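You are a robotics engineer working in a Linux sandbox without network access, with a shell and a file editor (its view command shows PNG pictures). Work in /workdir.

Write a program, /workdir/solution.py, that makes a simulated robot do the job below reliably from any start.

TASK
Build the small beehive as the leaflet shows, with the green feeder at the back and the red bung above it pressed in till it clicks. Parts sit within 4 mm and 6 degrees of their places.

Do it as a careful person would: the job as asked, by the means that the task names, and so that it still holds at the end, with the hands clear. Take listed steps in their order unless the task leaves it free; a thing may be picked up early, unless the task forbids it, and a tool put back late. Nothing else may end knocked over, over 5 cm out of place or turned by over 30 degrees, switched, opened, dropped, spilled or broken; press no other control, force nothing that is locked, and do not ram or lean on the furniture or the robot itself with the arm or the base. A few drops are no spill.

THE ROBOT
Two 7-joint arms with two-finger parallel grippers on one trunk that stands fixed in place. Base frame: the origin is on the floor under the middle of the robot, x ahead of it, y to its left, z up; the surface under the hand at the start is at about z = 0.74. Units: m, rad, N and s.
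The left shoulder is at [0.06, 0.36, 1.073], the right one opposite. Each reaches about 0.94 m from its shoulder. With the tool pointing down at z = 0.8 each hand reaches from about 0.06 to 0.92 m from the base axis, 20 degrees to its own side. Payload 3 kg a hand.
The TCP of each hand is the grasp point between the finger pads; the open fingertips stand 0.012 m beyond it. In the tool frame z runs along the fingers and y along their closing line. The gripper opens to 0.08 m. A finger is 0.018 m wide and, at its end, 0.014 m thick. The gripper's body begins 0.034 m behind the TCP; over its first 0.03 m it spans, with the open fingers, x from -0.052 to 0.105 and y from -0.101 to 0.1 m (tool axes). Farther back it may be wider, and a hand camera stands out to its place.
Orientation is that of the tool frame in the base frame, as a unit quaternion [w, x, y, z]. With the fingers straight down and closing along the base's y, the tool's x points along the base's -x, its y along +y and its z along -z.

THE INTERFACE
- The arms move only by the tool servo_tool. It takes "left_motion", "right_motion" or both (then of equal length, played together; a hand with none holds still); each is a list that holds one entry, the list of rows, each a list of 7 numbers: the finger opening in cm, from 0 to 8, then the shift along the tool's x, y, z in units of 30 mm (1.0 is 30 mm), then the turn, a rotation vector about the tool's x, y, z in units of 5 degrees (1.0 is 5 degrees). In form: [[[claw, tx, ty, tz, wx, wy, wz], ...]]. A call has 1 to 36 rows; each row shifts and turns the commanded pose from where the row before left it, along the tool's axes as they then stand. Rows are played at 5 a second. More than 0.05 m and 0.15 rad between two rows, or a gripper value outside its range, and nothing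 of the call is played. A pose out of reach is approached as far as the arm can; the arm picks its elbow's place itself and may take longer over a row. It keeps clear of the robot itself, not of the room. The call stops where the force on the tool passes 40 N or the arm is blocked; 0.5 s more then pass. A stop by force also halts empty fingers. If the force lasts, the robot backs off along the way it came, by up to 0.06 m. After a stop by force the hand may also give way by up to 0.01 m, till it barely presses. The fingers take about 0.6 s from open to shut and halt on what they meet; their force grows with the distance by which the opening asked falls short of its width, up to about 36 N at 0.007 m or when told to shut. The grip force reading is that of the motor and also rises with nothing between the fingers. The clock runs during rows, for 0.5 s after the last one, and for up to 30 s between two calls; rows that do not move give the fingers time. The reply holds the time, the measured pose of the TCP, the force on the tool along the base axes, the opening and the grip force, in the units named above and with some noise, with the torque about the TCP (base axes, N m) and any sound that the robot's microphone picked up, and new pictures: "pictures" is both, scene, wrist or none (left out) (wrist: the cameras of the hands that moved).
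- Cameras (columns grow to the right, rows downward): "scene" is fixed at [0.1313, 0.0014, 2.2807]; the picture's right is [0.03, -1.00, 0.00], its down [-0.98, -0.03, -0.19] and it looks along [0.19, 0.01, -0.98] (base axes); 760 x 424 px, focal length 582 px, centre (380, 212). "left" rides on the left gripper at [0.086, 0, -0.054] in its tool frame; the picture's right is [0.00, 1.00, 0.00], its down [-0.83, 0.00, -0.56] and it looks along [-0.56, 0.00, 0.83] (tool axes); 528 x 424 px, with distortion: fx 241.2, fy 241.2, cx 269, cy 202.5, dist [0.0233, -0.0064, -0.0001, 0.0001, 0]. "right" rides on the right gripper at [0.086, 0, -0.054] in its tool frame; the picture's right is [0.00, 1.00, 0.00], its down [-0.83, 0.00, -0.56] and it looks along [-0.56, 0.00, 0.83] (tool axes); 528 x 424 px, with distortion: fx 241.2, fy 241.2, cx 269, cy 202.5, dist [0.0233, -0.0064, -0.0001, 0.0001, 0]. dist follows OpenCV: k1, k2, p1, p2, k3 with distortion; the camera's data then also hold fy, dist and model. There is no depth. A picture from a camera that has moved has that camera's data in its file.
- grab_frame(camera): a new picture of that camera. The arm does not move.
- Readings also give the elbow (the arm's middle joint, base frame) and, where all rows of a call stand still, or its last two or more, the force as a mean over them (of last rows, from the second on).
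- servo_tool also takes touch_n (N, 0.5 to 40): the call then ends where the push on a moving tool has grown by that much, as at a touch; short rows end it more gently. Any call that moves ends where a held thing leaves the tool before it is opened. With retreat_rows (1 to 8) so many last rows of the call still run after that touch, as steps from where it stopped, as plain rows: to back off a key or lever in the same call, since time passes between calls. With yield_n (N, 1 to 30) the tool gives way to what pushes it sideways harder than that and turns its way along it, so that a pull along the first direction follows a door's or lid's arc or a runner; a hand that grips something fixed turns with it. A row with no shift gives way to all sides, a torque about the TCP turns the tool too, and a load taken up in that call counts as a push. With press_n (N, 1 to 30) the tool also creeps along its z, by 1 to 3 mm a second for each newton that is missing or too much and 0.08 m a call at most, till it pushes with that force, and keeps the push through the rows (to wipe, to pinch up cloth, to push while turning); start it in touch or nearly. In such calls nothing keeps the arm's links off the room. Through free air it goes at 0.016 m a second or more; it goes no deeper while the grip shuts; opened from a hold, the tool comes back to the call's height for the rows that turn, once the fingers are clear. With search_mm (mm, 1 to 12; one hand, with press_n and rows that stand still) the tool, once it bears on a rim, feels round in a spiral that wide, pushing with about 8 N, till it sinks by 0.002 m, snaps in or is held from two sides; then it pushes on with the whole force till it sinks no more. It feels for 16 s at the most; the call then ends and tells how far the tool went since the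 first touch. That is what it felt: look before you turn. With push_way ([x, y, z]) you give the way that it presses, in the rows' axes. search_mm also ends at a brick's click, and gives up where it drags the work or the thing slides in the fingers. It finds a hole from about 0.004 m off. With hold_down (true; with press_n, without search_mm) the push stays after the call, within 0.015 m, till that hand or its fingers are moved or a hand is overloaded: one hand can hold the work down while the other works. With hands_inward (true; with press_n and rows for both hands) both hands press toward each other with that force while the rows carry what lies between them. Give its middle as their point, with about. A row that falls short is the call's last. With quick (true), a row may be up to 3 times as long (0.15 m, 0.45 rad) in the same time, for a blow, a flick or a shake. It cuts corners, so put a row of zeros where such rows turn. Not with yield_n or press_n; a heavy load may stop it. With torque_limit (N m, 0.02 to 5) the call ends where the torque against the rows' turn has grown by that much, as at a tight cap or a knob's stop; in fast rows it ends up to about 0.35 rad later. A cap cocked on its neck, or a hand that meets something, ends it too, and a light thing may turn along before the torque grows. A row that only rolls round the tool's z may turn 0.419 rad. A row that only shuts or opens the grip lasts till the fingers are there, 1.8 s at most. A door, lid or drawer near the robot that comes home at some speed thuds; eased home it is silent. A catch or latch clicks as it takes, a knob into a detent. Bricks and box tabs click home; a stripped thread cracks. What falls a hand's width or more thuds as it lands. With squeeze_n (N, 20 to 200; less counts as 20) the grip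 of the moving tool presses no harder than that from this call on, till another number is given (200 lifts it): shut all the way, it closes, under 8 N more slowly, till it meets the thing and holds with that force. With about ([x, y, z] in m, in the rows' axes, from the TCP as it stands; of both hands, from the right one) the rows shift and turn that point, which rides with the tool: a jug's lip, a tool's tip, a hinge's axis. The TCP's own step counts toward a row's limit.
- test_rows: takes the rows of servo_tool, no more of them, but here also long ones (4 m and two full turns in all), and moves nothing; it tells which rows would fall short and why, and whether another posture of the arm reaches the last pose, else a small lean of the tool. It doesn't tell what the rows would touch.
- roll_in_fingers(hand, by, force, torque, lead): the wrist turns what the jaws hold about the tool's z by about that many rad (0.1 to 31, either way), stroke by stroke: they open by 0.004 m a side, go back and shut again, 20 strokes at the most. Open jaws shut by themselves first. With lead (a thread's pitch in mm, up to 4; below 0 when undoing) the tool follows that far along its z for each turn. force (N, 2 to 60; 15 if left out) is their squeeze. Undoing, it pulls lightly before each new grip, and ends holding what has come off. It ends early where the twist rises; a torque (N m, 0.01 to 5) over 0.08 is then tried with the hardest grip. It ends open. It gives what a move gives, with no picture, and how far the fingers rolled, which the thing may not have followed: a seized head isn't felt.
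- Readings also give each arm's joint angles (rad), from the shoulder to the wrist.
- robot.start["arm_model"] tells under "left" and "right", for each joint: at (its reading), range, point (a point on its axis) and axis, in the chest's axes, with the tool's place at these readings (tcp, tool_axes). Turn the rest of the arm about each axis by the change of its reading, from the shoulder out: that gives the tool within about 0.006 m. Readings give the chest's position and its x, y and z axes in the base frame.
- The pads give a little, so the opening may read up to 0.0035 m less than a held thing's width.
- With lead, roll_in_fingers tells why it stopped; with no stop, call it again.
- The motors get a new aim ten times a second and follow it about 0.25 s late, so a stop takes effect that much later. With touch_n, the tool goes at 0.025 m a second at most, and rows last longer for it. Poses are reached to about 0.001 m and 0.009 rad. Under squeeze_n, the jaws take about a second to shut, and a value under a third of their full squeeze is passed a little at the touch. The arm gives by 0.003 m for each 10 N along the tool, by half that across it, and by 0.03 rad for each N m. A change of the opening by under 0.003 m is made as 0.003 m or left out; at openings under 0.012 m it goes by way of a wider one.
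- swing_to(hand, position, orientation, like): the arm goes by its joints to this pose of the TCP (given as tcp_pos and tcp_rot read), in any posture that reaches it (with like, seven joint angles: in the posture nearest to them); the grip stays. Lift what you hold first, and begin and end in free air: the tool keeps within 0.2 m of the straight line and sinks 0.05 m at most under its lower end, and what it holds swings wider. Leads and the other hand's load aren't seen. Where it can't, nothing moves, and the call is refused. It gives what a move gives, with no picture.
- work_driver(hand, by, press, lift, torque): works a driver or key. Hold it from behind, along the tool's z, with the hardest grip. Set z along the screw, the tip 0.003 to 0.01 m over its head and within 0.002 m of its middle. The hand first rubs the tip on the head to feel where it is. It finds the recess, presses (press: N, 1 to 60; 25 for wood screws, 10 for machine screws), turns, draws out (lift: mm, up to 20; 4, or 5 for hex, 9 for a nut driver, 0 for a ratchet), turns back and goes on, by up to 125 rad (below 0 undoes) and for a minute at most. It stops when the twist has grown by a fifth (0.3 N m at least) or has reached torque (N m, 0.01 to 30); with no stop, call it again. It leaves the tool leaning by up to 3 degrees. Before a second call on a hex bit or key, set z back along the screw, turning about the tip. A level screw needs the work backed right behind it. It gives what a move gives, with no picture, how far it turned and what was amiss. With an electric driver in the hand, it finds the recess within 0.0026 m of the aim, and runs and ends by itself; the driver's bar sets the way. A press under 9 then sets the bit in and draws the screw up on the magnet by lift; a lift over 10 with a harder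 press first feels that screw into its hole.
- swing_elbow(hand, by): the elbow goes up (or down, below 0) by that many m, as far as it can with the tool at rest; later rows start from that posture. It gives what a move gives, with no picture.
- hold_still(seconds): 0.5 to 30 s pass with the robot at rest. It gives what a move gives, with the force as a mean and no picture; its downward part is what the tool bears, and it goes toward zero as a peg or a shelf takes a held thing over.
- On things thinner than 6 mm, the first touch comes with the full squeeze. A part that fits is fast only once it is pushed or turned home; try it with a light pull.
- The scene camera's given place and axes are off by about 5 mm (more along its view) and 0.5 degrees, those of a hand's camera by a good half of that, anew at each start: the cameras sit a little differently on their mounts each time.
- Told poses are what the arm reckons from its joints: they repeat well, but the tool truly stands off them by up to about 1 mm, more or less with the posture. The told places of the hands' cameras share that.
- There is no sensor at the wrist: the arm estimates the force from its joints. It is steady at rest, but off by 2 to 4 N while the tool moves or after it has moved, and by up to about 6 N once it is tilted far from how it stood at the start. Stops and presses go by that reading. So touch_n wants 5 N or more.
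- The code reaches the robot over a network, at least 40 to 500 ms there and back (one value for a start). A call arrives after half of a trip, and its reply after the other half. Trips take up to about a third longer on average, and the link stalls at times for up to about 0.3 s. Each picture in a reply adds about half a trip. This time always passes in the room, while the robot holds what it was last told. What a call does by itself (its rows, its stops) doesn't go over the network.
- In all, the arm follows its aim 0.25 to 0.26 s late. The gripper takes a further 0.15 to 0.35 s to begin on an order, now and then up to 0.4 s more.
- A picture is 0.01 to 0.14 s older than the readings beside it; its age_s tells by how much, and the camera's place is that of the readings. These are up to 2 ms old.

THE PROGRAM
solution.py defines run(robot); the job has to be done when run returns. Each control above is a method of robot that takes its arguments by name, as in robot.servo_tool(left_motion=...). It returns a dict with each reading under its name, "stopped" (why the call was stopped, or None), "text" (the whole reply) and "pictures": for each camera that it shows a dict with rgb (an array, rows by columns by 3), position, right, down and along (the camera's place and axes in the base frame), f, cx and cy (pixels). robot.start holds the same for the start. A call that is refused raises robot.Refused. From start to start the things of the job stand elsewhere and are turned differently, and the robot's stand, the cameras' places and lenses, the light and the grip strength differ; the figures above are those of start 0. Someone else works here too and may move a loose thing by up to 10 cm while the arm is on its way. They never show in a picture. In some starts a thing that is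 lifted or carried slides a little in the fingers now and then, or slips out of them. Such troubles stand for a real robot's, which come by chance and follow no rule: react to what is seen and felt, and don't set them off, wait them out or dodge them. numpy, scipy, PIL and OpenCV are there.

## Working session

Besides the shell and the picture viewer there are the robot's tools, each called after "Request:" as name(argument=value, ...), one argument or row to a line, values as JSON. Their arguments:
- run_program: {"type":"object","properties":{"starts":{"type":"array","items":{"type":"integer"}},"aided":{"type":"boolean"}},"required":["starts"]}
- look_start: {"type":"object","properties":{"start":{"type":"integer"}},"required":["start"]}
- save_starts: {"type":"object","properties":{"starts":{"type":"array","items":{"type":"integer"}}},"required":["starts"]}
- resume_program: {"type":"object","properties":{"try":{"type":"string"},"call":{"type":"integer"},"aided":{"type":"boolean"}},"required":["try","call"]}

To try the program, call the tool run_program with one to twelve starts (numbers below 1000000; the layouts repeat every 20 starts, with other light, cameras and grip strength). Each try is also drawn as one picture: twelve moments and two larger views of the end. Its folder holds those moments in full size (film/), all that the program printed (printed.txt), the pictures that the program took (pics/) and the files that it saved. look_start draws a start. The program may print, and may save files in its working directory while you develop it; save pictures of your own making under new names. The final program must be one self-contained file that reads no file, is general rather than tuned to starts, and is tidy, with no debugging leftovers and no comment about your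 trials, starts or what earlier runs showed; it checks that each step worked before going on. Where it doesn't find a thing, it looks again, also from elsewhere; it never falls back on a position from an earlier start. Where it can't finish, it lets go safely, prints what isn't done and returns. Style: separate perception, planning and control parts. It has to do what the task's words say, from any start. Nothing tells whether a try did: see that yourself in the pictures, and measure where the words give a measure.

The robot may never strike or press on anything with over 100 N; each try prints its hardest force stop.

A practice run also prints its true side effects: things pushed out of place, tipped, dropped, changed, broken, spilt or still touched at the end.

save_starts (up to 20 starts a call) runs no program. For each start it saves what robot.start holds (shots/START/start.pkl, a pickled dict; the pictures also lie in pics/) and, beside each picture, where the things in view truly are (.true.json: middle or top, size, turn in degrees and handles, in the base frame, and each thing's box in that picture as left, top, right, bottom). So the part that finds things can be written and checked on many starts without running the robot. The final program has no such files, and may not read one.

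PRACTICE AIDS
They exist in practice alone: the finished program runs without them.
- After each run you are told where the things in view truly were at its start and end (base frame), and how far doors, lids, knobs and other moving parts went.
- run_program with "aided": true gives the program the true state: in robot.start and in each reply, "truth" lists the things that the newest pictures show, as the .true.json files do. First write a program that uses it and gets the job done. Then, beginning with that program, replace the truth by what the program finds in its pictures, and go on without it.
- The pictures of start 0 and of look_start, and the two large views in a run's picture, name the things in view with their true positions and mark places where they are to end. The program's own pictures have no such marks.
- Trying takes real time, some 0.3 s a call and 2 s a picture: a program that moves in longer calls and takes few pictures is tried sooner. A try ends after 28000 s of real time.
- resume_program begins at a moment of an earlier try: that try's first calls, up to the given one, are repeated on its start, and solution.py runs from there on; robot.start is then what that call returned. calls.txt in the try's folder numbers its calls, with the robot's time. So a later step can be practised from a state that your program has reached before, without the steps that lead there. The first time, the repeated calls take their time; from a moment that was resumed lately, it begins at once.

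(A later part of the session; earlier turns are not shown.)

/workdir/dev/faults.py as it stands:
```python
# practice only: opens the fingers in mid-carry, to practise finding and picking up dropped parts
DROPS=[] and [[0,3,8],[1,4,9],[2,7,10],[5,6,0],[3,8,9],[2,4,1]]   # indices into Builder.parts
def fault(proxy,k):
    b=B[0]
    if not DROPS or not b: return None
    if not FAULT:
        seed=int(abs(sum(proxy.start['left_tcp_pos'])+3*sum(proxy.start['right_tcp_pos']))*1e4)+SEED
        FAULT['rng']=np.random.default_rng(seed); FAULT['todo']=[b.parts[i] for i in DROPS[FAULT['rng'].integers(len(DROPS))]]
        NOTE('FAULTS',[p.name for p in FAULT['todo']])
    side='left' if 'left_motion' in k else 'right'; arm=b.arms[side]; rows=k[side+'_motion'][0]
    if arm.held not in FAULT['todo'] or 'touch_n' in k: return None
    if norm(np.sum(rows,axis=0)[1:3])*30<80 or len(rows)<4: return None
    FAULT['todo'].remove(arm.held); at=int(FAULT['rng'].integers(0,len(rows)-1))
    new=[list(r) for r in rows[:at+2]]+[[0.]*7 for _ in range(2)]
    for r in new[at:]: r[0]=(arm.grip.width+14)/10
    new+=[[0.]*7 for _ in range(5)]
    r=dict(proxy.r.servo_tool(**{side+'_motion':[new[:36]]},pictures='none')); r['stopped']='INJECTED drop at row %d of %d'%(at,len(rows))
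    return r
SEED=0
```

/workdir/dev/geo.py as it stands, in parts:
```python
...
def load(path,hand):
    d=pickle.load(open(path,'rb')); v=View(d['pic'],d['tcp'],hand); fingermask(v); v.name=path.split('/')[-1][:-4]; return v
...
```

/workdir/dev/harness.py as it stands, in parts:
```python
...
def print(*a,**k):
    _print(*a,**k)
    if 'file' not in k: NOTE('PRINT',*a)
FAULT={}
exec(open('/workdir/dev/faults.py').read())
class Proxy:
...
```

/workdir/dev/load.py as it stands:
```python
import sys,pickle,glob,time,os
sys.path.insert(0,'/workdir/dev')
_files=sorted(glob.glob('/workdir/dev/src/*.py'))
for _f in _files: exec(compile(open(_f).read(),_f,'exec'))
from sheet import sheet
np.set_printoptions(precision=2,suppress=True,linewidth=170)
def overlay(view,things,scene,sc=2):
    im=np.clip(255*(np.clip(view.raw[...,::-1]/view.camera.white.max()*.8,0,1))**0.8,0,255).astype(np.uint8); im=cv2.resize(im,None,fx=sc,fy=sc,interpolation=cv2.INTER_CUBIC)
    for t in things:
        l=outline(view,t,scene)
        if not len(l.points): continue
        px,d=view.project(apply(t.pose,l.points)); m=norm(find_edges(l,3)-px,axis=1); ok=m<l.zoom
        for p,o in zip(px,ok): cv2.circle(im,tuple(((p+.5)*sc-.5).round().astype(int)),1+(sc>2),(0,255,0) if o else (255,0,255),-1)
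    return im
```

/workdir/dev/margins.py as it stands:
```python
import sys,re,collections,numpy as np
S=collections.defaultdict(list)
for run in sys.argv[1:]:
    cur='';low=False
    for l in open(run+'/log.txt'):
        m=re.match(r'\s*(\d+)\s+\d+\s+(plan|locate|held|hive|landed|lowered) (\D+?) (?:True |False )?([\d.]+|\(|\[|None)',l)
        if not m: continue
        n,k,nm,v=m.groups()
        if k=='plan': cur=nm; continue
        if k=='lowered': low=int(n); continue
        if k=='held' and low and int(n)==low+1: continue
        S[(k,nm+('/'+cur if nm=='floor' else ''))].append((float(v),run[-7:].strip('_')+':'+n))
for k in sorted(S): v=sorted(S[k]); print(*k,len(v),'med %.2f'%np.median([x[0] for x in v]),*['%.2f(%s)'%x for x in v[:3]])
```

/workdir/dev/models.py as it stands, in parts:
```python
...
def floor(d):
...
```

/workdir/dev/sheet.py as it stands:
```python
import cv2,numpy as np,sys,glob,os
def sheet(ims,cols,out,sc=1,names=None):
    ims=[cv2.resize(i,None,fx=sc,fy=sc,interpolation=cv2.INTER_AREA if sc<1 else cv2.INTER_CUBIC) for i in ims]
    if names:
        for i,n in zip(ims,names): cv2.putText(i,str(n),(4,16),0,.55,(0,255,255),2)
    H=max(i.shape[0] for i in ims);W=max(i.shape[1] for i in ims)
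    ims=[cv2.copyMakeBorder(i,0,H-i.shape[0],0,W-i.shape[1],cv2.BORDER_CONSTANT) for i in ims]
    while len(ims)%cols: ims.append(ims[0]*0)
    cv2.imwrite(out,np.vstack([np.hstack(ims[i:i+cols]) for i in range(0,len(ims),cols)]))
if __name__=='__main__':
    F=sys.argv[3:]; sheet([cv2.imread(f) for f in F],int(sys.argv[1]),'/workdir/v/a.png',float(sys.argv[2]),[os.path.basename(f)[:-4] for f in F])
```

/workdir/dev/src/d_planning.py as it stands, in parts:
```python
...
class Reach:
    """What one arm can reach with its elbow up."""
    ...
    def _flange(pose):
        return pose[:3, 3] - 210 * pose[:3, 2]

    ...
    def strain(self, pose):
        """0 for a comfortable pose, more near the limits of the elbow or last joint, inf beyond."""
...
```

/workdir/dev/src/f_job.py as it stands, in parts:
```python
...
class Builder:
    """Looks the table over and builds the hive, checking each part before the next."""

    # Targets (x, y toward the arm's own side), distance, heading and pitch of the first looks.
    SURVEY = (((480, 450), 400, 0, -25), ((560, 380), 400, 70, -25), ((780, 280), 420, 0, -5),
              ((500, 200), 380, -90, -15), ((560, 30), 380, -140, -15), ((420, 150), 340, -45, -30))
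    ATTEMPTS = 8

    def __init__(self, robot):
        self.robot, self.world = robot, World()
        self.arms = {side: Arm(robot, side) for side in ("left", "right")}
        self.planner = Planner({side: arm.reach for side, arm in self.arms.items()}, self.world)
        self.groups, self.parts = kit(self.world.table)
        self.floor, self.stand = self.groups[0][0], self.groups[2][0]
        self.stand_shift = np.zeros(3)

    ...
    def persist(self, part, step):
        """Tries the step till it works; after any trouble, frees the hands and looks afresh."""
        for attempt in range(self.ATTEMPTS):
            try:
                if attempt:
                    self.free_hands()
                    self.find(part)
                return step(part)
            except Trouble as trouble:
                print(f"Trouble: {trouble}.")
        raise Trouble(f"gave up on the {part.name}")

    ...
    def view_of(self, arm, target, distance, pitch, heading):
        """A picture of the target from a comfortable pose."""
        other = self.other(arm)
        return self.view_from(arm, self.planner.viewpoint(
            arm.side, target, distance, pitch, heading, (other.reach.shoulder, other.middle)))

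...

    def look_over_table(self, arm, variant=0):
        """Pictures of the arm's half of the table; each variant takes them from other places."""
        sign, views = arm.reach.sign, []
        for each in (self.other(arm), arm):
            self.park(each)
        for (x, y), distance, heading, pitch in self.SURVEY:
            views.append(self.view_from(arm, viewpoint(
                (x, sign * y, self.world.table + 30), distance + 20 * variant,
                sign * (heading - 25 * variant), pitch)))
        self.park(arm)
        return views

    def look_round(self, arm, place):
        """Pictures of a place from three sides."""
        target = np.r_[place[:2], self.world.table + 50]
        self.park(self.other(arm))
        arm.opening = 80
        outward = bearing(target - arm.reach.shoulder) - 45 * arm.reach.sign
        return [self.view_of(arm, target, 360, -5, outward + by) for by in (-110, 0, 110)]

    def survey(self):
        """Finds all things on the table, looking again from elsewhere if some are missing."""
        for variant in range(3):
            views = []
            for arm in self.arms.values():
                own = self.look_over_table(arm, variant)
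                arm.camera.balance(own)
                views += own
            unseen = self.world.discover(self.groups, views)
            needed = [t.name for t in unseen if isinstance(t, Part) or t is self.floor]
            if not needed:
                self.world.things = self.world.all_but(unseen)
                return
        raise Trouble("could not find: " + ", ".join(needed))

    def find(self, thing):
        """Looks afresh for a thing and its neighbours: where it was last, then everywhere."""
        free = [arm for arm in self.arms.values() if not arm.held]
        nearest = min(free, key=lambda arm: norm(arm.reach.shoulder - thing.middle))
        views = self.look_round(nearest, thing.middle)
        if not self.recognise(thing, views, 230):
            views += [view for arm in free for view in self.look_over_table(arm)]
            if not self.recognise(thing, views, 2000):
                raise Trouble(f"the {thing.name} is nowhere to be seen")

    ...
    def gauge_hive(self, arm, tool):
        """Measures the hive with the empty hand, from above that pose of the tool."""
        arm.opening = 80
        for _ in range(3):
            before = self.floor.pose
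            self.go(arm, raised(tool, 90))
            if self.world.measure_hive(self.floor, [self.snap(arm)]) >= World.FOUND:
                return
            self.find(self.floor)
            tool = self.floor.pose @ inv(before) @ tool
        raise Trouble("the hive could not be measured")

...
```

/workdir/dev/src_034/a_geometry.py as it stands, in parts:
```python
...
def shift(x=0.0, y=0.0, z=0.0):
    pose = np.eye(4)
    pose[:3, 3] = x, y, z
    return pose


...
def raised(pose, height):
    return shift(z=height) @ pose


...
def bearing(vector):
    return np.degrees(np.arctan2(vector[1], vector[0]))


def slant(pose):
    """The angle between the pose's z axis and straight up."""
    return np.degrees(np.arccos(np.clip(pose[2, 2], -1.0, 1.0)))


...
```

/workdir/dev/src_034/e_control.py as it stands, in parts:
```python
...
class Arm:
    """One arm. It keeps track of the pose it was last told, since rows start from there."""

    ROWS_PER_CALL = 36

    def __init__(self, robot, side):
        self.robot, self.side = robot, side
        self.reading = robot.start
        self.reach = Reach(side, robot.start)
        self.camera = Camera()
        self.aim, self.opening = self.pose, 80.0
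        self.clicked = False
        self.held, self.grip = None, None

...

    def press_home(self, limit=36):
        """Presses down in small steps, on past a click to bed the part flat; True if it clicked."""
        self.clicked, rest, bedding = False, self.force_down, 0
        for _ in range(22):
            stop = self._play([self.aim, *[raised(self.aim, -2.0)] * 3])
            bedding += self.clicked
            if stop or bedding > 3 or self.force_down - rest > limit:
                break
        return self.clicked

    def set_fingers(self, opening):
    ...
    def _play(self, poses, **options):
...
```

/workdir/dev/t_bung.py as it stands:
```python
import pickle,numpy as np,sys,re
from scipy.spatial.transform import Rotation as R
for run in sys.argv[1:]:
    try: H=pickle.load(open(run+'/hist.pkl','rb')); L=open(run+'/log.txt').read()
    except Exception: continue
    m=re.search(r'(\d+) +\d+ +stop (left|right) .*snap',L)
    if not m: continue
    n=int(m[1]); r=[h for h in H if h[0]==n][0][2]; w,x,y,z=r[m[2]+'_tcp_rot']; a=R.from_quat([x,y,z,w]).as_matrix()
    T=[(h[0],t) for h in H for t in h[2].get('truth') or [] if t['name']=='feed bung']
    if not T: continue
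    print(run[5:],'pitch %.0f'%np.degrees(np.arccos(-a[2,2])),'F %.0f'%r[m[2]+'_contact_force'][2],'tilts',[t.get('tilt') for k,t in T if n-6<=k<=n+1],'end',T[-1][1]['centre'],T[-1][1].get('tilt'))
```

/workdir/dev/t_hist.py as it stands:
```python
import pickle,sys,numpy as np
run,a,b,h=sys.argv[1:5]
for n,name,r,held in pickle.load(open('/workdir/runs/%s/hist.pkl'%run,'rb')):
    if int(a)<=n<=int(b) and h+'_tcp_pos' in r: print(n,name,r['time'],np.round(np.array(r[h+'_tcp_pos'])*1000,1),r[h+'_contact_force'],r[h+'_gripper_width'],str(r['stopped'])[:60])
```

```bash
cd /workdir; python dev/grade.py runs/034_* | cut -c1-230; cut -c1-200 runs/034_start204/log.txt | grep -n -B8 -A40 "comb frame slipped"
```

```text
runs/034_start200 1.3 0.4 1.0 0.7 0.9 1.2 0.9 1.7 1.5 1.8 1.2 floor moved [ 0. -1.]
     254  525   stop left stopped in row 15 (left hand): the held thing left the tool [0.3333, -0.3197, 0.9338] [2.4, -0.6, 0.4] ['heard: thud']
     254  525 PRINT Trouble: the bung slipped out of the fingers.
     346  716 PRINT Trouble: could not take the roof: the fingers closed to 0 mm.
     retries: {'roof @356': 2}
runs/034_start201 0.5 0.5 0.5 1.1 1.1 1.5 1.1 1.1 0.8 0.4 1.8 floor moved [0. 0.]
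     retries: {'comb frame @137': 2}
runs/034_start202 0.9 0.6 1.1 0.5 0.8 0.6 0.9 1.2 1.2 0.3 1.6 floor moved [0. 0.]
     retries: {}
runs/034_start203 0.6 0.6 0.7 1.0 0.6 0.6 1.2 1.8 1.1 2.2 0.9 floor moved [0. 0.]
      44  106 PRINT Trouble: could not take the body: the fingers closed to 0 mm.
     300  589   stop left stopped in row 3 (left hand): the force on the tool passed its limit at 40 N (the readings are from after the stop) [0.6161, 0.0134, 0.9211] [0.0, -1.7, -1.0] []
     retries: {}
runs/034_start204 0.8 0.8 1.8 1.7 1.6 1.5 1.7 1.9 1.7 2.1 1.6 floor moved [0. 0.]
     189  418   stop left stopped in row 6 (left hand): the held thing left the tool [0.3828, 0.1344, 1.0056] [-0.4, -0.1, 2.3] []
     189  418 PRINT Trouble: the comb frame slipped out of the fingers.
     233  520 PRINT Trouble: the comb frame is nowhere to be seen.
     278  678 PRINT Trouble: the comb frame is not where it was.
     288  719 PRINT Trouble: the comb frame is not where it was.
     381  956   stop left stopped in row 7 (left hand): the held thing left the tool [0.3226, -0.1658, 0.8469] [-2.1, -0.6, 0.0] []
     381  956 PRINT Trouble: the crown board slipped out of the fingers.
     retries: {}
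runs/034_start205 0.7 0.5 1.9 0.8 0.9 1.0 2.0 1.1 1.7 0.8 1.4 floor moved [0. 0.]
     retries: {}
runs/034_start206 0.6 0.8 1.1 1.0 0.8 2.5 2.3 1.3 1.2 1.2 0.8 floor moved [1. 0.]
     retries: {}
runs/034_start208 0.6 0.8 1.1 1.9 1.7 0.6 0.5 1.3 1.1 1.3 2.2 floor moved [0. 0.]
     retries: {}
runs/034_start210 0.7 0.6 0.7 0.9 1.3 0.5 1.5 1.9 0.7 1.1 0.6 floor moved [ 0. -1.]
     267  521   stop right stopped in row 13 (right hand): the held thing left the tool [0.3616, -0.1938, 0.9106] [-1.2, -2.2, -0.6] ['heard: thud']
     267  521 PRINT Trouble: the bung slipped out of the fingers.
     retries: {}
runs/034_start211 1.0 0.4 0.6 0.7 0.6 1.1 1.2 1.5 1.1 1.7 1.4 floor moved [0. 0.]
     retries: {}
48-168  377   lowered comb frame [ 0.2  0.1 -0.1 -0.   0.1  0.2] 0
49-169  377 held comb frame 0.83 [ 0.   0.1 -0.1 -0.   0.1  0.1] 0.1s
50-176  385 hive floor 0.74 [-0.6  0.   0.2  0.   0.1  0. ] entrance block [361.3  35.8 775.4] 0.7s
51-176  385 landed comb frame 0.88 [-0.2  0.6  0.7  0.3 -0.1 -0.2] 0.1s
52-176  385 plan comb frame ('left', 4.5, array([ 0. ,  0. , 86.6]), 12) 0.1s
53-179  394 locate comb frame True 0.63 [344.5 228.3 793.2] -19.6 1.7s
54-186  409 held comb frame 0.88 [ 0.3 -0.1  0.2  0.  -0.  -0.1] 0.0s
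55-189  418   stop left stopped in row 6 (left hand): the held thing left the tool [0.3828, 0.1344, 1.0056] [-0.4, -0.1, 2.3] []
56:189  418 PRINT Trouble: the comb frame slipped out of the fingers.
57-201  442 locate floor True 0.71 [436.8  38.2 767.4] -88.3 1.0s
58-201  442 locate frame stand True 0.61 [356.6 260.1 788.9] -19.7 0.4s
59-201  442 landed comb frame 0.07 [-95.3 -29.7 120.4   3.5  -2.2  34.3] 3.6s
60-201  442 fallen comb frame False [384.  132.7 961.8] 2 5.6s
61-233  520 landed comb frame 0.07 [-97.3 -30.1 120.5   2.3  -1.5  34.9] 10.3s
62-233  520 fallen comb frame False [384.  132.7 961.8] 2 19.4s
63-233  520 PRINT Trouble: the comb frame is nowhere to be seen.
64-244  568 locate floor True 0.71 [436.4  38.3 767.4] -88.3 1.1s
65-244  568 locate frame stand True 0.6 [356.5 260.1 788.8] -19.7 0.3s
66-244  568 landed comb frame 0.17 [109.3 -17.6 -53.6  23.7 -14.4 -83.3] 4.1s
67-244  568 fallen comb frame False [384.  132.7 961.8] 2 6.0s
68-276  648 landed comb frame 0.54 [-86.2 -14.2  -9.1 -52.2 -68.7 -62.2] 10.4s
69-276  648 fallen comb frame True [444.7 135.1 798.5] 81 19.7s
70-276  648 plan comb frame ('right', 6.7, array([68.1, -4.6, 81. ]), 90) 0.8s
71-278  678 locate comb frame False 0.26 [444.7 135.1 798.5] -169.3 0.6s
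72-278  678 PRINT Trouble: the comb frame is not where it was.
73-285  701 locate floor True 0.76 [436.5  38.4 767.2] -88.3 1.1s
74-285  701 locate frame stand True 0.59 [356.4 260.1 788.6] -19.7 0.3s
75-285  701 landed comb frame 0.57 [-86.4 -14.2  -9.6 -52.3 -68.1 -61.5] 4.6s
76-285  701 fallen comb frame True [444.3 135.8 798.5] 81 6.4s
77-285  701 plan comb frame ('right', 6.9, array([69.5, -6. , 81. ]), 90) 0.6s
78-288  719 locate comb frame False 0.33 [444.3 135.8 798.5] -163.9 0.5s
79-288  719 PRINT Trouble: the comb frame is not where it was.
80-295  741 locate floor True 0.76 [436.6  38.3 767.2] -88.4 1.0s
81-295  741 locate frame stand True 0.6 [356.4 260.2 788.6] -19.7 0.3s
82-295  741 landed comb frame 0.59 [-85.4 -14.2  -9.3 -51.7 -68.8 -62. ] 4.7s
83-295  741 fallen comb frame True [444.3 134.9 798.6] 81 6.5s
84-295  741 plan comb frame ('left', 7.7, array([70.9, -4.3, 81. ]), 90) 0.8s
85-297  756 locate comb frame True 0.74 [445.  134.1 798.1] -170.2 0.5s
86-304  770 held comb frame 0.7 [-0.6  0.2 -0.5 -0.1  1.  -0.5] 0.7s
87-310  788 held comb frame 0.74 [ 0.6  0.6 -1.3 -0.4  1.2 -0.9] 0.5s
88-317  802 held comb frame 0.82 [1.1 0.1 0.4 0.3 0.1 0.2] 0.2s
89-325  821 held comb frame 0.88 [ 0.1 -0.   0.2  0.2 -0.   0. ] 0.0s
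90-325  821 hive floor 0.7 [0.5 1.6 0.3 0.  0.  0.2] entrance block [361.5  35.4 775.7] 0.5s
91-327  829   lowered comb frame [-0.7 -0.1 -0.2  0.1 -0.1 -0.1] 0
92-328  829 held comb frame 0.81 [ 0.  -0.3  0.   0.  -0.1 -0.1] 0.0s
93-336  842 hive floor 0.74 [-0.3  0.1 -0.2 -0.   0.   0.1] entrance block [361.8  35.5 775.6] 0.8s
94-336  842 landed comb frame 0.86 [ 0.3  0.6  0.8  0.1  0.4 -0.1] 0.8s
95-336  842 plan comb frame ('right', 3.1, array([ 0.,  0., 85.]), 0) 0.2s
96-340  858 locate comb frame True 0.73 [334.3 196.5 792.7] -19.8 1.5s
```

```bash
cd /workdir/dev; python t_hist.py 034_start203 284 302 left; grep -n "snap" ../runs/034_start203/log.txt; python t_bung.py ../runs/034*; python margins.py ../runs/034* | cut -c1-200 | tail -40
```

```text
285 servo_tool 568.2 [ 463.7  226.8 1103.1] [0.2, -0.6, -1.7] 0.0794 None
286 servo_tool 570.8 [615.1  14.6 955.2] [0.1, 0.9, -2.5] 0.0 None
287 servo_tool 572.1 [615.   15.  945.8] [1.4, 1.2, -2.3] 0.0 None
288 servo_tool 574.0 [614.8  14.8 926.7] [-1.5, -0.3, -0.4] 0.0 stopped in row 6 (left hand): the force on the tool changed 
289 servo_tool 575.3 [614.8  14.7 926.6] [-2.0, 0.4, 3.4] 0.0 None
290 servo_tool 576.5 [614.8  14.7 926.6] [-3.2, 1.4, 7.5] 0.0 None
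291 servo_tool 577.8 [614.8  14.6 926.6] [-4.1, 2.5, 11.6] 0.0 None
292 servo_tool 579.1 [614.9  14.5 926.1] [-4.6, 2.9, 14.6] 0.0 None
293 servo_tool 580.4 [614.9  14.4 926.1] [-5.5, 3.8, 17.9] 0.0 None
294 servo_tool 581.6 [614.9  14.4 924.4] [-4.6, 2.4, 18.6] 0.0 None
295 servo_tool 582.9 [615.   14.3 924.3] [-7.5, 5.8, 23.7] 0.0 None
296 servo_tool 584.2 [615.   14.3 924.3] [-6.8, 4.5, 27.1] 0.0 None
297 servo_tool 585.5 [615.1  14.4 922.3] [-7.2, 5.0, 25.5] 0.0 None
298 servo_tool 586.7 [615.1  14.2 921.1] [-7.2, 5.1, 26.6] 0.0 None
299 servo_tool 588.0 [615.2  14.1 921. ] [-8.5, 6.2, 30.8] 0.0 None
300 servo_tool 589.1 [616.1  13.4 921.1] [0.0, -1.7, -1.0] 0.0042 stopped in row 3 (left hand): the force on the tool passed i
301 servo_tool 591.8 [614.8  15.8 960.6] [1.1, 0.0, -3.0] 0.0 None
302 servo_tool 593.8 [ 614.6   16.  1041. ] [2.0, 1.2, -1.8] 0.0798 None
94:297  586   stop left None [0.6151, 0.0144, 0.9223] [-7.2, 5.0, 25.5] ['heard: snap']
ns/034_start200 pitch 0 F 20 tilts [0, 0, 0, 0, 0, 0, 0, 0] end [0.563, 0.178, 0.899] 0
ns/034_start201 pitch 0 F 18 tilts [0, 0, 0, 0, 0, 0, 0, 0] end [0.618, 0.158, 0.899] 0
ns/034_start202 pitch 0 F 24 tilts [0, 0, 0, 0, 0, 0, 0, 0] end [0.687, 0.116, 0.899] 0
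ns/034_start203 pitch 0 F 26 tilts [0, 0, 0, 0, 0, 0, 0, 0] end [0.616, 0.013, 0.899] 0
ns/034_start204 pitch 0 F 22 tilts [0, 0, 0, 0, 0, 0, 0, 0] end [0.525, 0.01, 0.899] 0
ns/034_start205 pitch 0 F 16 tilts [0, 0, 0, 0, 0, 0, 0, 0] end [0.688, 0.129, 0.899] 0
ns/034_start206 pitch 0 F 26 tilts [0, 1, 0, 1, 1, 1, 0, 0] end [0.624, 0.001, 0.899] 0
ns/034_start208 pitch 0 F 23 tilts [0, 0, 0, 0, 0, 0, 0, 0] end [0.579, 0.111, 0.899] 0
ns/034_start210 pitch 0 F 24 tilts [0, 0, 0, 0, 0, 0, 0, 0] end [0.62, 0.151, 0.899] 0
ns/034_start211 pitch 0 F 27 tilts [0, 0, 0, 0, 0, 0, 1, 0] end [0.562, 0.059, 0.899] 0
held body 20 med 0.78 0.53(tart211:72) 0.63(tart203:91) 0.64(tart210:72)
held bung 22 med 0.80 0.68(tart200:278) 0.69(tart210:289) 0.75(tart211:259)
held comb frame 84 med 0.88 0.65(tart202:194) 0.67(tart211:127) 0.69(tart208:129)
held crown board 21 med 0.84 0.70(tart200:225) 0.70(tart210:242) 0.72(tart202:229)
held entrance block 21 med 0.91 0.80(tart206:49) 0.85(tart204:63) 0.88(tart208:49)
held feeder 20 med 0.86 0.77(tart202:99) 0.81(tart201:99) 0.82(tart208:101)
held frame stand 2 med 0.80 0.76(tart210:193) 0.85(tart210:388)
held queen cage 20 med 0.79 0.51(tart208:307) 0.55(tart206:304) 0.60(tart203:321)
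held roof 21 med 0.89 0.74(tart206:330) 0.79(tart200:369) 0.79(tart210:362)
hive floor/body 20 med 0.75 0.66(tart206:92) 0.67(tart204:105) 0.69(tart203:108)
hive floor/bung 30 med 0.87 0.64(tart210:289) 0.77(tart204:439) 0.81(tart203:274)
hive floor/comb frame 81 med 0.75 0.67(tart203:145) 0.67(tart210:126) 0.68(tart203:169)
hive floor/crown board 21 med 0.82 0.75(tart204:365) 0.75(tart210:223) 0.76(tart204:392)
hive floor/entrance block 20 med 0.82 0.76(tart200:59) 0.76(tart204:63) 0.78(tart211:58)
hive floor/feeder 20 med 0.73 0.57(tart204:119) 0.63(tart208:106) 0.64(tart202:104)
hive floor/queen cage 20 med 0.86 0.72(tart204:485) 0.76(tart211:305) 0.79(tart200:321)
hive floor/roof 21 med 0.85 0.75(tart211:347) 0.78(tart204:498) 0.78(tart211:318)
landed body 10 med 0.80 0.77(tart203:108) 0.77(tart206:92) 0.78(tart204:105)
landed bung 22 med 0.92 0.85(tart210:320) 0.87(tart202:288) 0.87(tart206:288)
landed comb frame 46 med 0.84 0.07(tart204:201) 0.07(tart204:233) 0.17(tart204:244)
landed crown board 11 med 0.89 0.88(tart202:241) 0.88(tart210:254) 0.89(tart203:259)
landed entrance block 11 med 0.80 0.68(tart211:58) 0.73(tart206:60) 0.74(tart204:74)
landed feeder 10 med 0.89 0.83(tart204:128) 0.84(tart200:113) 0.86(tart206:115)
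landed queen cage 10 med 0.78 0.63(tart204:495) 0.70(tart210:346) 0.72(tart200:331)
landed roof 11 med 0.92 0.76(tart211:347) 0.82(tart200:354) 0.85(tart204:528)
locate body 13 med 0.73 0.00(tart203:51) 0.68(tart202:63) 0.68(tart206:65)
locate bung 12 med 0.84 0.80(tart201:249) 0.80(tart204:426) 0.81(tart203:262)
locate cage block 4 med 0.89 0.85(tart210:274) 0.86(tart200:354) 0.91(tart204:389)
locate comb frame 43 med 0.76 0.26(tart204:278) 0.33(tart204:288) 0.63(tart204:179)
locate crown board 11 med 0.89 0.65(tart200:215) 0.85(tart205:218) 0.88(tart202:214)
locate entrance block 11 med 0.90 0.80(tart201:36) 0.80(tart202:36) 0.80(tart205:37)
locate feeder 10 med 0.68 0.62(tart210:91) 0.65(tart204:107) 0.67(tart203:110)
locate floor/comb frame 4 med 0.73 0.71(tart204:201) 0.71(tart204:244) 0.76(tart204:285)
locate floor/crown board 1 med 0.79 0.79(tart204:389)
locate floor/roof 1 med 0.72 0.72(tart200:354)
locate frame stand 7 med 0.61 0.59(tart204:285) 0.60(tart204:244) 0.60(tart204:295)
locate queen cage 12 med 0.73 0.60(tart203:308) 0.61(tart201:293) 0.63(tart206:291)
locate roof 12 med 0.85 0.80(tart201:324) 0.83(tart210:352) 0.84(tart202:320)
```

```bash
cd /workdir/dev; python - <<'E'
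def sub(p,pairs):
    s=open(p).read()
    for a,b in pairs:
        assert s.count(a)==1,(p,a,s.count(a)); s=s.replace(a,b)
    open(p,'w').write(s)
sub('src/e_control.py',[
('''    def press_home(self, limit=36):
        """Presses down in small steps, on past a click to bed the part flat; True if it clicked."""
        self.clicked, rest, bedding = False, self.force_down, 0
        for _ in range(22):
            stop = self._play([self.aim, *[raised(self.aim, -2.0)] * 3])
            bedding += self.clicked
            if stop or bedding > 3 or self.force_down - rest > limit:
                break
        return self.clicked
''','''    def press_home(self):
        """Presses down in small steps till a click, and then beds the part flat; True if it clicked."""
        self.clicked, rest = False, self.force_down
        for _ in range(22):
            stop = self._play([self.aim, *[raised(self.aim, -2.0)] * 3])
            if stop or self.force_down - rest > (self.BEDDING if self.clicked else self.HARDEST):
                break
        return self.clicked
'''.replace("till a click, and then beds the part flat; True if it clicked","past a click, till the part is bedded; True if it clicked")),
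('''    ROWS_PER_CALL = 36
''','''    ROWS_PER_CALL = 36
    BEDDING, HARDEST = 25, 36  # Pressing forces in N, after a click and before one.
''')])
sub('src/f_job.py',[
('''    ATTEMPTS = 8
''','''    # Turn and pitch of the views round a place, for a first look and for two further ones.
    ROUNDS = ((0, -5), (50, -22), (-50, -12))
    ATTEMPTS = 10
'''),
('''                    self.find(part)
                return step(part)''','''                    self.find(part, variant=(attempt - 1) % len(self.ROUNDS))
                return step(part)'''),
('''    def look_over_table(self, arm, variant=0):''','''    def look_over_table(self, arm, variant):'''),
('''    def look_round(self, arm, place):
        """Pictures of a place from three sides."""
''','''    def look_round(self, arm, place, variant):
        """Pictures of a place from three sides; each variant takes them from other places."""
'''),
('''        outward = bearing(target - arm.reach.shoulder) - 45 * arm.reach.sign
        return [self.view_of(arm, target, 360, -5, outward + by) for by in (-110, 0, 110)]
''','''        turned, pitch = self.ROUNDS[variant]
        outward = bearing(target - arm.reach.shoulder) - 45 * arm.reach.sign + turned
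        return [self.view_of(arm, target, 360, pitch, outward + by) for by in (-110, 0, 110)]
'''),
('''    def find(self, thing):''','''    def find(self, thing, variant=0):'''),
('''self.look_round(nearest, thing.middle)''','''self.look_round(nearest, thing.middle, variant)'''),
('''self.look_over_table(arm)]''','''self.look_over_table(arm, variant)]'''),
('''        for _ in range(3):
            before = self.floor.pose''','''        for variant in range(3):
            before = self.floor.pose'''),
('''            self.find(self.floor)
            tool =''','''            self.find(self.floor, variant)
            tool ='''),
])
sub('faults.py',[('DROPS=[] and ','DROPS='),('SEED=0','SEED=5')])
E
awk 'length>100 {print FILENAME":"FNR": "$0}' src/*.py; grep -n -A8 "def press_home" src/e_control.py; python -c "exec(open('/workdir/dev/load.py').read())"
```

```text
71:    def press_home(self):
72-        """Presses down in small steps past a click, till the part is bedded; True if it clicked."""
73-        self.clicked, rest = False, self.force_down
74-        for _ in range(22):
75-            stop = self._play([self.aim, *[raised(self.aim, -2.0)] * 3])
76-            if stop or self.force_down - rest > (self.BEDDING if self.clicked else self.HARDEST):
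77-                break
78-        return self.clicked
79-
```

Request:
run_program(
  starts=[207,209,212,213,214,215,216,217],
  aided=true,
)

```text
start 207: the program ran to its end; ended at 1405 s after 581 calls; force stops 0; side effects: mh bung on the floor; picture: runs/035_start207/film.png
truly, at the start (base frame, m): hive floor middle [0.537, -0.002, 0.767], turned -87.0 degrees; entrance block middle [0.439, 0.398, 0.748], turned -96.0 degrees; hive body middle [0.795, 0.126, 0.796], turned 158.0 degrees; comb frame middle [0.408, 0.269, 0.793], turned -2.0 degrees; comb frame middle [0.407, 0.235, 0.793], turned -2.0 degrees; comb frame middle [0.405, 0.167, 0.793], turned -2.0 degrees; comb frame middle [0.404, 0.133, 0.793], turned -2.0 degrees; frame feeder middle [0.406, 0.201, 0.793], turned -2.0 degrees; crown board middle [0.411, -0.233, 0.751], turned 2.0 degrees; queen cage middle [0.519, -0.445, 0.767], turned -27.0 degrees; hive roof middle [0.611, -0.279, 0.782], turned -4.0 degrees; feed bung middle [0.446, -0.447, 0.75], turned 163.0 degrees; leaflet middle [0.871, -0.348, 0.873], turned -80.0 degrees; cage block middle [0.47, -0.375, 0.755], turned -90.0 degrees; frame stand middle [0.406, 0.201, 0.789], turned -2.0 degrees
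truly, at the end (base frame, m): hive floor middle [0.537, -0.002, 0.767], turned -87.0 degrees; hive body middle [0.555, -0.001, 0.84], turned 93.0 degrees; crown board middle [0.554, -0.001, 0.901], turned -87.0 degrees; queen cage middle [0.519, -0.445, 0.767], turned -27.0 degrees; hive roof middle [0.611, -0.279, 0.782], turned -4.0 degrees; cage block middle [0.47, -0.375, 0.755], turned -90.0 degrees
Trouble: the comb frame slipped out of the fingers.
Trouble: the bung slipped out of the fingers.
Trouble: the bung is nowhere to be seen.
Trouble: the bung is nowhere to be seen.
Trouble: the bung is nowhere to be seen.
Trouble: the bung is nowhere to be seen.
Trouble: the bung is nowhere to be seen.
Trouble: the bung is nowhere to be seen.
Trouble: the bung is nowhere to be seen.
Trouble: the bung is nowhere to be seen.
Trouble: the bung is nowhere to be seen.
Stopped: gave up on the bung. Not done: bung, queen cage, roof.

start 209: the program ran to its end; ended at 1016 s after 488 calls; force stops 0; side effects: none; picture: runs/035_start209/film.png
truly, at the start (base frame, m): hive floor middle [0.585, 0.166, 0.767], turned -88.0 degrees; entrance block middle [0.552, 0.614, 0.748], turned 15.0 degrees; hive body middle [0.692, 0.422, 0.796], turned 153.0 degrees; comb frame middle [0.43, 0.468, 0.793], turned -3.0 degrees; comb frame middle [0.428, 0.435, 0.793], turned -3.0 degrees; comb frame middle [0.424, 0.367, 0.793], turned -3.0 degrees; comb frame middle [0.422, 0.333, 0.793], turned -3.0 degrees; frame feeder middle [0.426, 0.401, 0.793], turned -3.0 degrees; crown board middle [0.436, -0.052, 0.751], turned 1.0 degrees; queen cage middle [0.392, -0.25, 0.767], turned 136.0 degrees; hive roof middle [0.635, -0.112, 0.782], turned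 -4.0 degrees; feed bung middle [0.362, -0.327, 0.75], turned -70.0 degrees; frame stand middle [0.426, 0.401, 0.789], turned -3.0 degrees; cage block middle [0.47, -0.225, 0.755], turned -90.0 degrees
truly, at the end (base frame, m): hive floor middle [0.585, 0.166, 0.767], turned -88.0 degrees; entrance block middle [0.509, 0.163, 0.776], turned -88.0 degrees; hive body middle [0.603, 0.166, 0.84], turned -88.0 degrees; hive roof middle [0.605, 0.166, 0.924], turned 92.0 degrees; frame stand middle [0.426, 0.4, 0.789], turned -3.0 degrees
Trouble: the entrance block slipped out of the fingers.
Trouble: there is no room to take the entrance block.
Trouble: there is no room to take the entrance block.
Trouble: the comb frame slipped out of the fingers.
Trouble: the comb frame slipped out of the fingers.
Trouble: the bung slipped out of the fingers.
The hive is built.

start 212: the program ran to its end; ended at 2538 s after 781 calls; force stops 0; side effects: none; picture: runs/035_start212/film.png
truly, at the start (base frame, m): hive floor middle [0.696, 0.113, 0.767], turned 90.0 degrees; entrance block middle [0.681, 0.533, 0.748], turned -127.0 degrees; hive body middle [0.838, 0.357, 0.796], turned 102.0 degrees; comb frame middle [0.558, 0.385, 0.793], turned 9.0 degrees; comb frame middle [0.563, 0.351, 0.793], turned 9.0 degrees; comb frame middle [0.573, 0.284, 0.793], turned 9.0 degrees; comb frame middle [0.578, 0.25, 0.793], turned 9.0 degrees; frame feeder middle [0.568, 0.317, 0.793], turned 9.0 degrees; crown board middle [0.504, -0.103, 0.751], turned 6.0 degrees; queen cage middle [0.496, -0.359, 0.767], turned 81.0 degrees; hive roof middle [0.697, -0.106, 0.782], turned -3.0 degrees; feed bung middle [0.457, -0.258, 0.75], turned -1.0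 degrees; frame stand middle [0.568, 0.317, 0.789], turned 9.0 degrees; cage block middle [0.57, -0.275, 0.755], turned -90.0 degrees
truly, at the end (base frame, m): hive floor middle [0.696, 0.113, 0.767], turned 90.0 degrees; entrance block middle [0.772, 0.115, 0.776], turned 90.0 degrees; hive body middle [0.679, 0.112, 0.84], turned 90.0 degrees; comb frame middle [0.593, 0.205, 0.783], turned 0.0 degrees; comb frame middle [0.534, 0.457, 0.793], turned 8.0 degrees; comb frame middle [0.544, 0.39, 0.793], turned 9.0 degrees; comb frame middle [0.55, 0.357, 0.793], turned 9.0 degrees; frame feeder middle [0.611, 0.112, 0.844], turned -90.0 degrees; crown board middle [0.504, -0.103, 0.751], turned 6.0 degrees; queen cage middle [0.496, -0.359, 0.767], turned 81.0 degrees; hive roof middle [0.697, -0.106, 0.782], turned -3.0 degrees; feed bung middle [0.457, -0.258, 0.75], turned -1.0 degrees; frame stand middle [0.54, 0.424, 0.789], turned 9.0 degrees
Trouble: the entrance block slipped out of the fingers.
Trouble: the comb frame slipped out of the fingers.
Trouble: there is no room to take the comb frame.
Trouble: there is no room to take the comb frame.
Trouble: there is no room to take the comb frame.
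Trouble: there is no room to take the comb frame.
Trouble: there is no room to take the comb frame.
Trouble: there is no room to take the comb frame.
Trouble: there is no room to take the comb frame.
Trouble: there is no room to take the comb frame.
Trouble: there is no room to take the comb frame.
Stopped: gave up on the comb frame. Not done: comb frame, comb frame, comb frame, comb frame, crown board, bung, queen cage, roof.

start 213: the program ran to its end; ended at 1065 s after 440 calls; force stops 0; side effects: none; picture: runs/035_start213/film.png
truly, at the start (base frame, m): hive floor middle [0.644, 0.206, 0.767], turned -90.0 degrees; entrance block middle [0.447, 0.565, 0.748], turned -5.0 degrees; hive body middle [0.723, 0.468, 0.796], turned -150.0 degrees; comb frame middle [0.493, 0.492, 0.793], turned -15.0 degrees; comb frame middle [0.484, 0.459, 0.793], turned -15.0 degrees; comb frame middle [0.465, 0.394, 0.793], turned -15.0 degrees; comb frame middle [0.456, 0.361, 0.793], turned -15.0 degrees; frame feeder middle [0.475, 0.426, 0.793], turned -15.0 degrees; crown board middle [0.465, 0.008, 0.751], turned 8.0 degrees; queen cage middle [0.66, -0.207, 0.767], turned 39.0 degrees; hive roof middle [0.667, -0.02, 0.782], turned 3.0 degrees; feed bung middle [0.437, -0.173, 0.75], turned -104.0 degrees; frame stand middle [0.475, 0.426, 0.789], turned -15.0 degrees; cage block middle [0.52, -0.175, 0.755], turned -90.0 degrees
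truly, at the end (base frame, m): hive floor middle [0.644, 0.205, 0.767], turned -90.0 degrees; entrance block middle [0.568, 0.206, 0.776], turned -90.0 degrees; hive body middle [0.662, 0.205, 0.84], turned -90.0 degrees; comb frame middle [0.663, 0.205, 0.844], turned -90.0 degrees; frame feeder middle [0.73, 0.204, 0.844], turned -90.0 degrees; crown board middle [0.662, 0.206, 0.901], turned -90.0 degrees; queen cage middle [0.66, -0.207, 0.767], turned 39.0 degrees; hive roof middle [0.471, -0.009, 0.782], turned 2.0 degrees; feed bung middle [0.695, 0.115, 0.754], turned -179.0 degrees; frame stand middle [0.474, 0.426, 0.789], turned -15.0 degrees
Trouble: the entrance block slipped out of the fingers.
Trouble: the entrance block is not seen in the fingers.
Trouble: the comb frame slipped out of the fingers.
Trouble: the bung slipped out of the fingers.
Trouble: there is no room to take the bung.
Trouble: there is no room to take the bung.
Trouble: there is no room to take the bung.
Trouble: there is no room to take the bung.
Trouble: there is no room to take the bung.
Trouble: there is no room to take the bung.
Trouble: there is no room to take the bung.
Trouble: there is no room to take the bung.
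Trouble: there is no room to take the bung.
Stopped: gave up on the bung. Not done: bung, queen cage, roof.

start 214: the program ran to its end; ended at 1453 s after 688 calls; force stops 2, the hardest at 42 N; side effects: none; picture: runs/035_start214/film.png
truly, at the start (base frame, m): hive floor middle [0.541, 0.19, 0.767], turned -95.0 degrees; entrance block middle [0.737, 0.608, 0.748], turned 16.0 degrees; hive body middle [0.637, 0.41, 0.796], turned 5.0 degrees; comb frame middle [0.454, 0.463, 0.793], turned 0.0 degrees; comb frame middle [0.454, 0.429, 0.793], turned 0.0 degrees; comb frame middle [0.455, 0.361, 0.793], turned 0.0 degrees; comb frame middle [0.455, 0.327, 0.793], turned 0.0 degrees; frame feeder middle [0.455, 0.395, 0.793], turned 0.0 degrees; crown board middle [0.472, -0.015, 0.751], turned 0.0 degrees; queen cage middle [0.554, -0.188, 0.767], turned -8.0 degrees; hive roof middle [0.716, -0.117, 0.782], turned -2.0 degrees; feed bung middle [0.456, -0.198, 0.75], turned 166.0 degrees; frame stand middle [0.455, 0.395, 0.789], turned 0.0 degrees; cage block middle [0.55, -0.226, 0.755], turned -75.0 degrees
truly, at the end (base frame, m): hive floor middle [0.541, 0.188, 0.767], turned -94.0 degrees; entrance block middle [0.464, 0.193, 0.776], turned 86.0 degrees; hive body middle [0.559, 0.188, 0.84], turned 86.0 degrees; hive roof middle [0.559, 0.188, 0.924], turned 86.0 degrees; frame stand middle [0.454, 0.394, 0.789], turned 1.0 degrees
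Trouble: the entrance block slipped out of the fingers.
Trouble: the entrance block is not where it was.
Trouble: the entrance block is not where it was.
Trouble: the entrance block is not where it was.
Trouble: the entrance block is not where it was.
Trouble: the entrance block is not where it was.
Trouble: the entrance block is not where it was.
Trouble: the entrance block is not where it was.
Trouble: the entrance block is not where it was.
Trouble: the comb frame slipped out of the fingers.
Trouble: the comb frame slipped out of the fingers.
Trouble: could not take the comb frame: the hand met something on its way.
Trouble: the comb frame slipped out of the fingers.
Trouble: the comb frame slipped out of the fingers.
Trouble: the bung slipped out of the fingers.
Trouble: the bung did not click.
Trouble: the queen cage is not where it was.
The hive is built.

start 215: the program ran to its end; ended at 2472 s after 711 calls; force stops 0; side effects: none; picture: runs/035_start215/film.png
truly, at the start (base frame, m): hive floor middle [0.63, 0.005, 0.767], turned 82.0 degrees; entrance block middle [0.536, 0.379, 0.748], turned 8.0 degrees; hive body middle [0.665, 0.22, 0.796], turned 0.0 degrees; comb frame middle [0.455, 0.292, 0.793], turned 6.0 degrees; comb frame middle [0.459, 0.258, 0.793], turned 6.0 degrees; comb frame middle [0.466, 0.191, 0.793], turned 6.0 degrees; comb frame middle [0.47, 0.157, 0.793], turned 6.0 degrees; frame feeder middle [0.462, 0.225, 0.793], turned 6.0 degrees; crown board middle [0.464, -0.223, 0.751], turned -2.0 degrees; queen cage middle [0.459, 0.039, 0.767], turned 141.0 degrees; hive roof middle [0.654, -0.264, 0.782], turned 3.0 degrees; frame stand middle [0.462, 0.225, 0.789], turned 6.0 degrees; leaflet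 middle [0.923, -0.236, 0.873], turned -98.0 degrees; cage block middle [0.52, -0.375, 0.755], turned -90.0 degrees
truly, at the end (base frame, m): hive floor middle [0.63, 0.005, 0.767], turned 82.0 degrees; entrance block middle [0.706, -0.005, 0.776], turned -98.0 degrees; hive body middle [0.612, 0.007, 0.84], turned 82.0 degrees; comb frame middle [0.452, 0.401, 0.793], turned 6.0 degrees; comb frame middle [0.456, 0.367, 0.793], turned 6.0 degrees; comb frame middle [0.463, 0.3, 0.793], turned 6.0 degrees; comb frame middle [0.466, 0.267, 0.793], turned 6.0 degrees; frame feeder middle [0.553, 0.11, 0.782], turned -8.0 degrees; crown board middle [0.464, -0.223, 0.751], turned -2.0 degrees; queen cage middle [0.42, -0.029, 0.767], turned 141.0 degrees; hive roof middle [0.654, -0.264, 0.782], turned 3.0 degrees; feed bung middle [0.45, -0.424, 0.75], turned -128.0 degrees; frame stand middle [0.46, 0.334, 0.789], turned 6.0 degrees; cage block middle [0.52, -0.375, 0.755], turned -90.0 degrees
Trouble: the body slipped out of the fingers.
Trouble: the feeder slipped out of the fingers.
Trouble: there is no room to take the feeder.
Trouble: there is no room to take the feeder.
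Trouble: there is no room to take the feeder.
Trouble: there is no room to take the feeder.
Trouble: there is no room to take the feeder.
Trouble: there is no room to take the feeder.
Trouble: there is no room to take the feeder.
Trouble: there is no room to take the feeder.
Trouble: there is no room to take the feeder.
Stopped: gave up on the feeder. Not done: feeder, comb frame, comb frame, comb frame, comb frame, crown board, bung, queen cage, roof.

start 216: the program ran to its end; ended at 1130 s after 449 calls; force stops 0; side effects: none; picture: runs/035_start216/film.png
truly, at the start (base frame, m): hive floor middle [0.649, 0.029, 0.767], turned -90.0 degrees; entrance block middle [0.575, 0.454, 0.748], turned 178.0 degrees; hive body middle [0.8, 0.286, 0.796], turned 100.0 degrees; comb frame middle [0.562, 0.286, 0.793], turned -4.0 degrees; comb frame middle [0.559, 0.252, 0.793], turned -4.0 degrees; comb frame middle [0.554, 0.185, 0.793], turned -4.0 degrees; comb frame middle [0.552, 0.151, 0.793], turned -4.0 degrees; frame feeder middle [0.557, 0.219, 0.793], turned -4.0 degrees; crown board middle [0.498, -0.188, 0.751], turned 3.0 degrees; queen cage middle [0.501, -0.324, 0.767], turned 37.0 degrees; hive roof middle [0.744, -0.233, 0.782], turned 177.0 degrees; feed bung middle [0.499, -0.395, 0.75], turned -97.0 degrees; frame stand middle [0.557, 0.219, 0.789], turned -4.0 degrees; cage block middle [0.57, -0.325, 0.755], turned -90.0 degrees; leaflet middle [0.972, -0.286, 0.873], turned -95.0 degrees
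truly, at the end (base frame, m): hive floor middle [0.649, 0.029, 0.767], turned -90.0 degrees; entrance block middle [0.573, 0.028, 0.776], turned 90.0 degrees; hive body middle [0.667, 0.028, 0.84], turned 90.0 degrees; comb frame middle [0.668, 0.029, 0.844], turned 90.0 degrees; crown board middle [0.668, 0.029, 0.901], turned -90.0 degrees; queen cage middle [0.501, -0.324, 0.767], turned 37.0 degrees; hive roof middle [0.744, -0.233, 0.782], turned 177.0 degrees; feed bung middle [0.735, -0.001, 0.904], turned -96.0 degrees
Trouble: the body slipped out of the fingers.
Trouble: the feeder slipped out of the fingers.
Trouble: the comb frame slipped out of the fingers.
Trouble: the right arm could not reach its goal.
Trouble: the right arm could not reach its goal.
Trouble: the right arm could not reach its goal.
Trouble: the right arm could not reach its goal.
Trouble: the right arm could not reach its goal.
Trouble: the right arm could not reach its goal.
Trouble: the right arm could not reach its goal.
Trouble: the right arm could not reach its goal.
Trouble: the right arm could not reach its goal.
Trouble: the right arm could not reach its goal.
Stopped: gave up on the bung. Not done: bung, queen cage, roof.

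start 217: the program ran to its end; ended at 1529 s after 662 calls; force stops 0; side effects: none; picture: runs/035_start217/film.png
truly, at the start (base frame, m): hive floor middle [0.647, 0.136, 0.767], turned 90.0 degrees; entrance block middle [0.487, 0.547, 0.748], turned -171.0 degrees; hive body middle [0.812, 0.361, 0.796], turned 95.0 degrees; comb frame middle [0.504, 0.417, 0.793], turned 11.0 degrees; comb frame middle [0.511, 0.384, 0.793], turned 11.0 degrees; comb frame middle [0.523, 0.317, 0.793], turned 11.0 degrees; comb frame middle [0.53, 0.284, 0.793], turned 11.0 degrees; frame feeder middle [0.517, 0.35, 0.793], turned 11.0 degrees; crown board middle [0.473, -0.059, 0.751], turned -4.0 degrees; queen cage middle [0.581, -0.345, 0.767], turned 12.0 degrees; hive roof middle [0.683, -0.172, 0.782], turned 169.0 degrees; feed bung middle [0.433, -0.243, 0.75], turned -93.0 degrees; frame stand middle [0.517, 0.35, 0.789], turned 11.0 degrees; cage block middle [0.52, -0.225, 0.755], turned -90.0 degrees
truly, at the end (base frame, m): hive floor middle [0.647, 0.135, 0.767], turned 90.0 degrees; hive body middle [0.629, 0.134, 0.84], turned 90.0 degrees; comb frame middle [0.663, 0.134, 0.844], turned -90.0 degrees; crown board middle [0.628, 0.135, 0.901], turned 90.0 degrees; queen cage middle [0.649, 0.08, 0.905], turned 10.0 degrees; hive roof middle [0.683, -0.172, 0.782], turned 169.0 degrees; feed bung middle [0.56, 0.165, 0.899], turned -122.0 degrees; frame stand middle [0.517, 0.351, 0.789], turned 11.0 degrees
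Trouble: the body slipped out of the fingers.
Trouble: the comb frame slipped out of the fingers.
Trouble: the right arm could not reach its goal.
Trouble: the queen cage slipped out of the fingers.
Trouble: could not take the queen cage: it is not seen in the fingers as it should be.
Trouble: could not take the queen cage: it is not seen in the fingers as it should be.
Trouble: could not take the queen cage: it is not seen in the fingers as it should be.
Trouble: the queen cage would not go into its seat.
Trouble: could not take the queen cage: it is not seen in the fingers as it should be.
Trouble: the queen cage is not where it was.
Trouble: the queen cage is not where it was.
Trouble: could not take the queen cage: it is not seen in the fingers as it should be.
Trouble: could not take the queen cage: it is not seen in the fingers as it should be.
Stopped: gave up on the queen cage. Not done: queen cage, roof.
```

```bash
cd /workdir/dev; sed -i 's/^DROPS=\[\[/DROPS=[] and [[/' faults.py; cut -c1-330 ../runs/035_start216/log.txt | grep -m2 -B4 -A2 "short"; cut -c1-330 ../runs/035_start217/log.txt | grep -m2 -B5 -A3 "short"; python - <<'E'
import pickle,numpy as np,re
exec(open('/workdir/dev/load.py').read())
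st=pickle.load(open('/workdir/shots/0/start.pkl','rb'))
for run in ('035_start216','035_start217'):
    L=open('/workdir/runs/%s/log.txt'%run).read(); H={h[0]:h[2] for h in pickle.load(open('/workdir/runs/%s/hist.pkl'%run,'rb'))}
    for n in list(map(int,re.findall(r'(\d+) +\d+ +short',L)))[:2]:
      for k in (n-1,n):
        r=H[k]; w,x,y,z=r['right_tcp_rot']; P=shift(*1000*np.array(r['right_tcp_pos'])); P[:3,:3]=Rotation.from_quat([x,y,z,w]).as_matrix(); R=Reach('right',st)
        o=R._flange(P)-R.shoulder; a=o-P[:3,2]*(o@P[:3,2])
        print(run,k,P[:3,3].round(),'lean %.0f'%(180-slant(P)),'stretch %.0f'%norm(o-88*a/norm(a)),r['right_joint angles'],R.strain(P))
print(st['arm_model']['right']['range'])
E
```

```text
376  952   lowered bung [-0.9 -0.3 -5.1  0.  -0.1  0.2] 0
377  952 held bung 0.75 [-0.   0.   0.1  0.  -0.1  0. ] 0.0s
383  959 hive floor 0.89 [ 0.3  0.3 -0.2 -0.   0.1 -0.1] bung [735.3  -1.3 903.9] 0.9s
383  959 landed bung 0.93 [-0.  -0.1  4.6 -0.4  0.3 -0.2] 0.1s
384  963   short ['right hand out of reach, approached as far as the arm can: row 3 (row 3: joint 1 at its end (1 is at the shoulder); short by 0.007 m and 0.052 rad)']
384  963 PRINT Trouble: the right arm could not reach its goal.
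386  968   short ['right hand out of reach, approached as far as the arm can: row 1 (row 1: joint 1 at its end (1 is at the shoulder); short by 0.006 m and 0.07 rad)']
390  975   short ['right hand out of reach, approached as far as the arm can: row 14 (row 14: joint 1 at its end (1 is at the shoulder); short by 0.005 m and 0.052 rad)']
391  975 locate floor True 0.87 [650.2  28.7 767.1] -90.0 1.3s
186  421 plan comb frame ('left', 6.0, array([-67.5,   0. ,  81. ]), 90) 1.0s
188  435 locate comb frame True 0.61 [542.1 257.4 799.8] -113.4 0.8s
195  448 held comb frame 0.74 [-0.7 -0.6  0.2  0.3 -0.1  0.2] 0.3s
201  461 held comb frame 0.58 [-0.3 -0.7  0.8  0.7  0.6  0.1] 0.5s
208  473 held comb frame 0.92 [ 0.6 -0.5  0.6 -0.2 -0.4 -0.5] 0.0s
214  486   short ['right hand out of reach, approached as far as the arm can: row 11 (row 11: joint 1 at its end (1 is at the shoulder); short by 0.013 m and 0.07 rad)']
214  486 PRINT Trouble: the right arm could not reach its goal.
226  514 locate floor True 0.74 [646.1 135.5 767.6] 90.2 1.0s
226  514 landed comb frame 0.6 [-18.8  17.1  63.7   5.2  31.7  -2.1] 5.9sTraceback (most recent call last):
  File "<stdin>", line 8, in <module>
KeyError: 'right_tcp_rot'
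```

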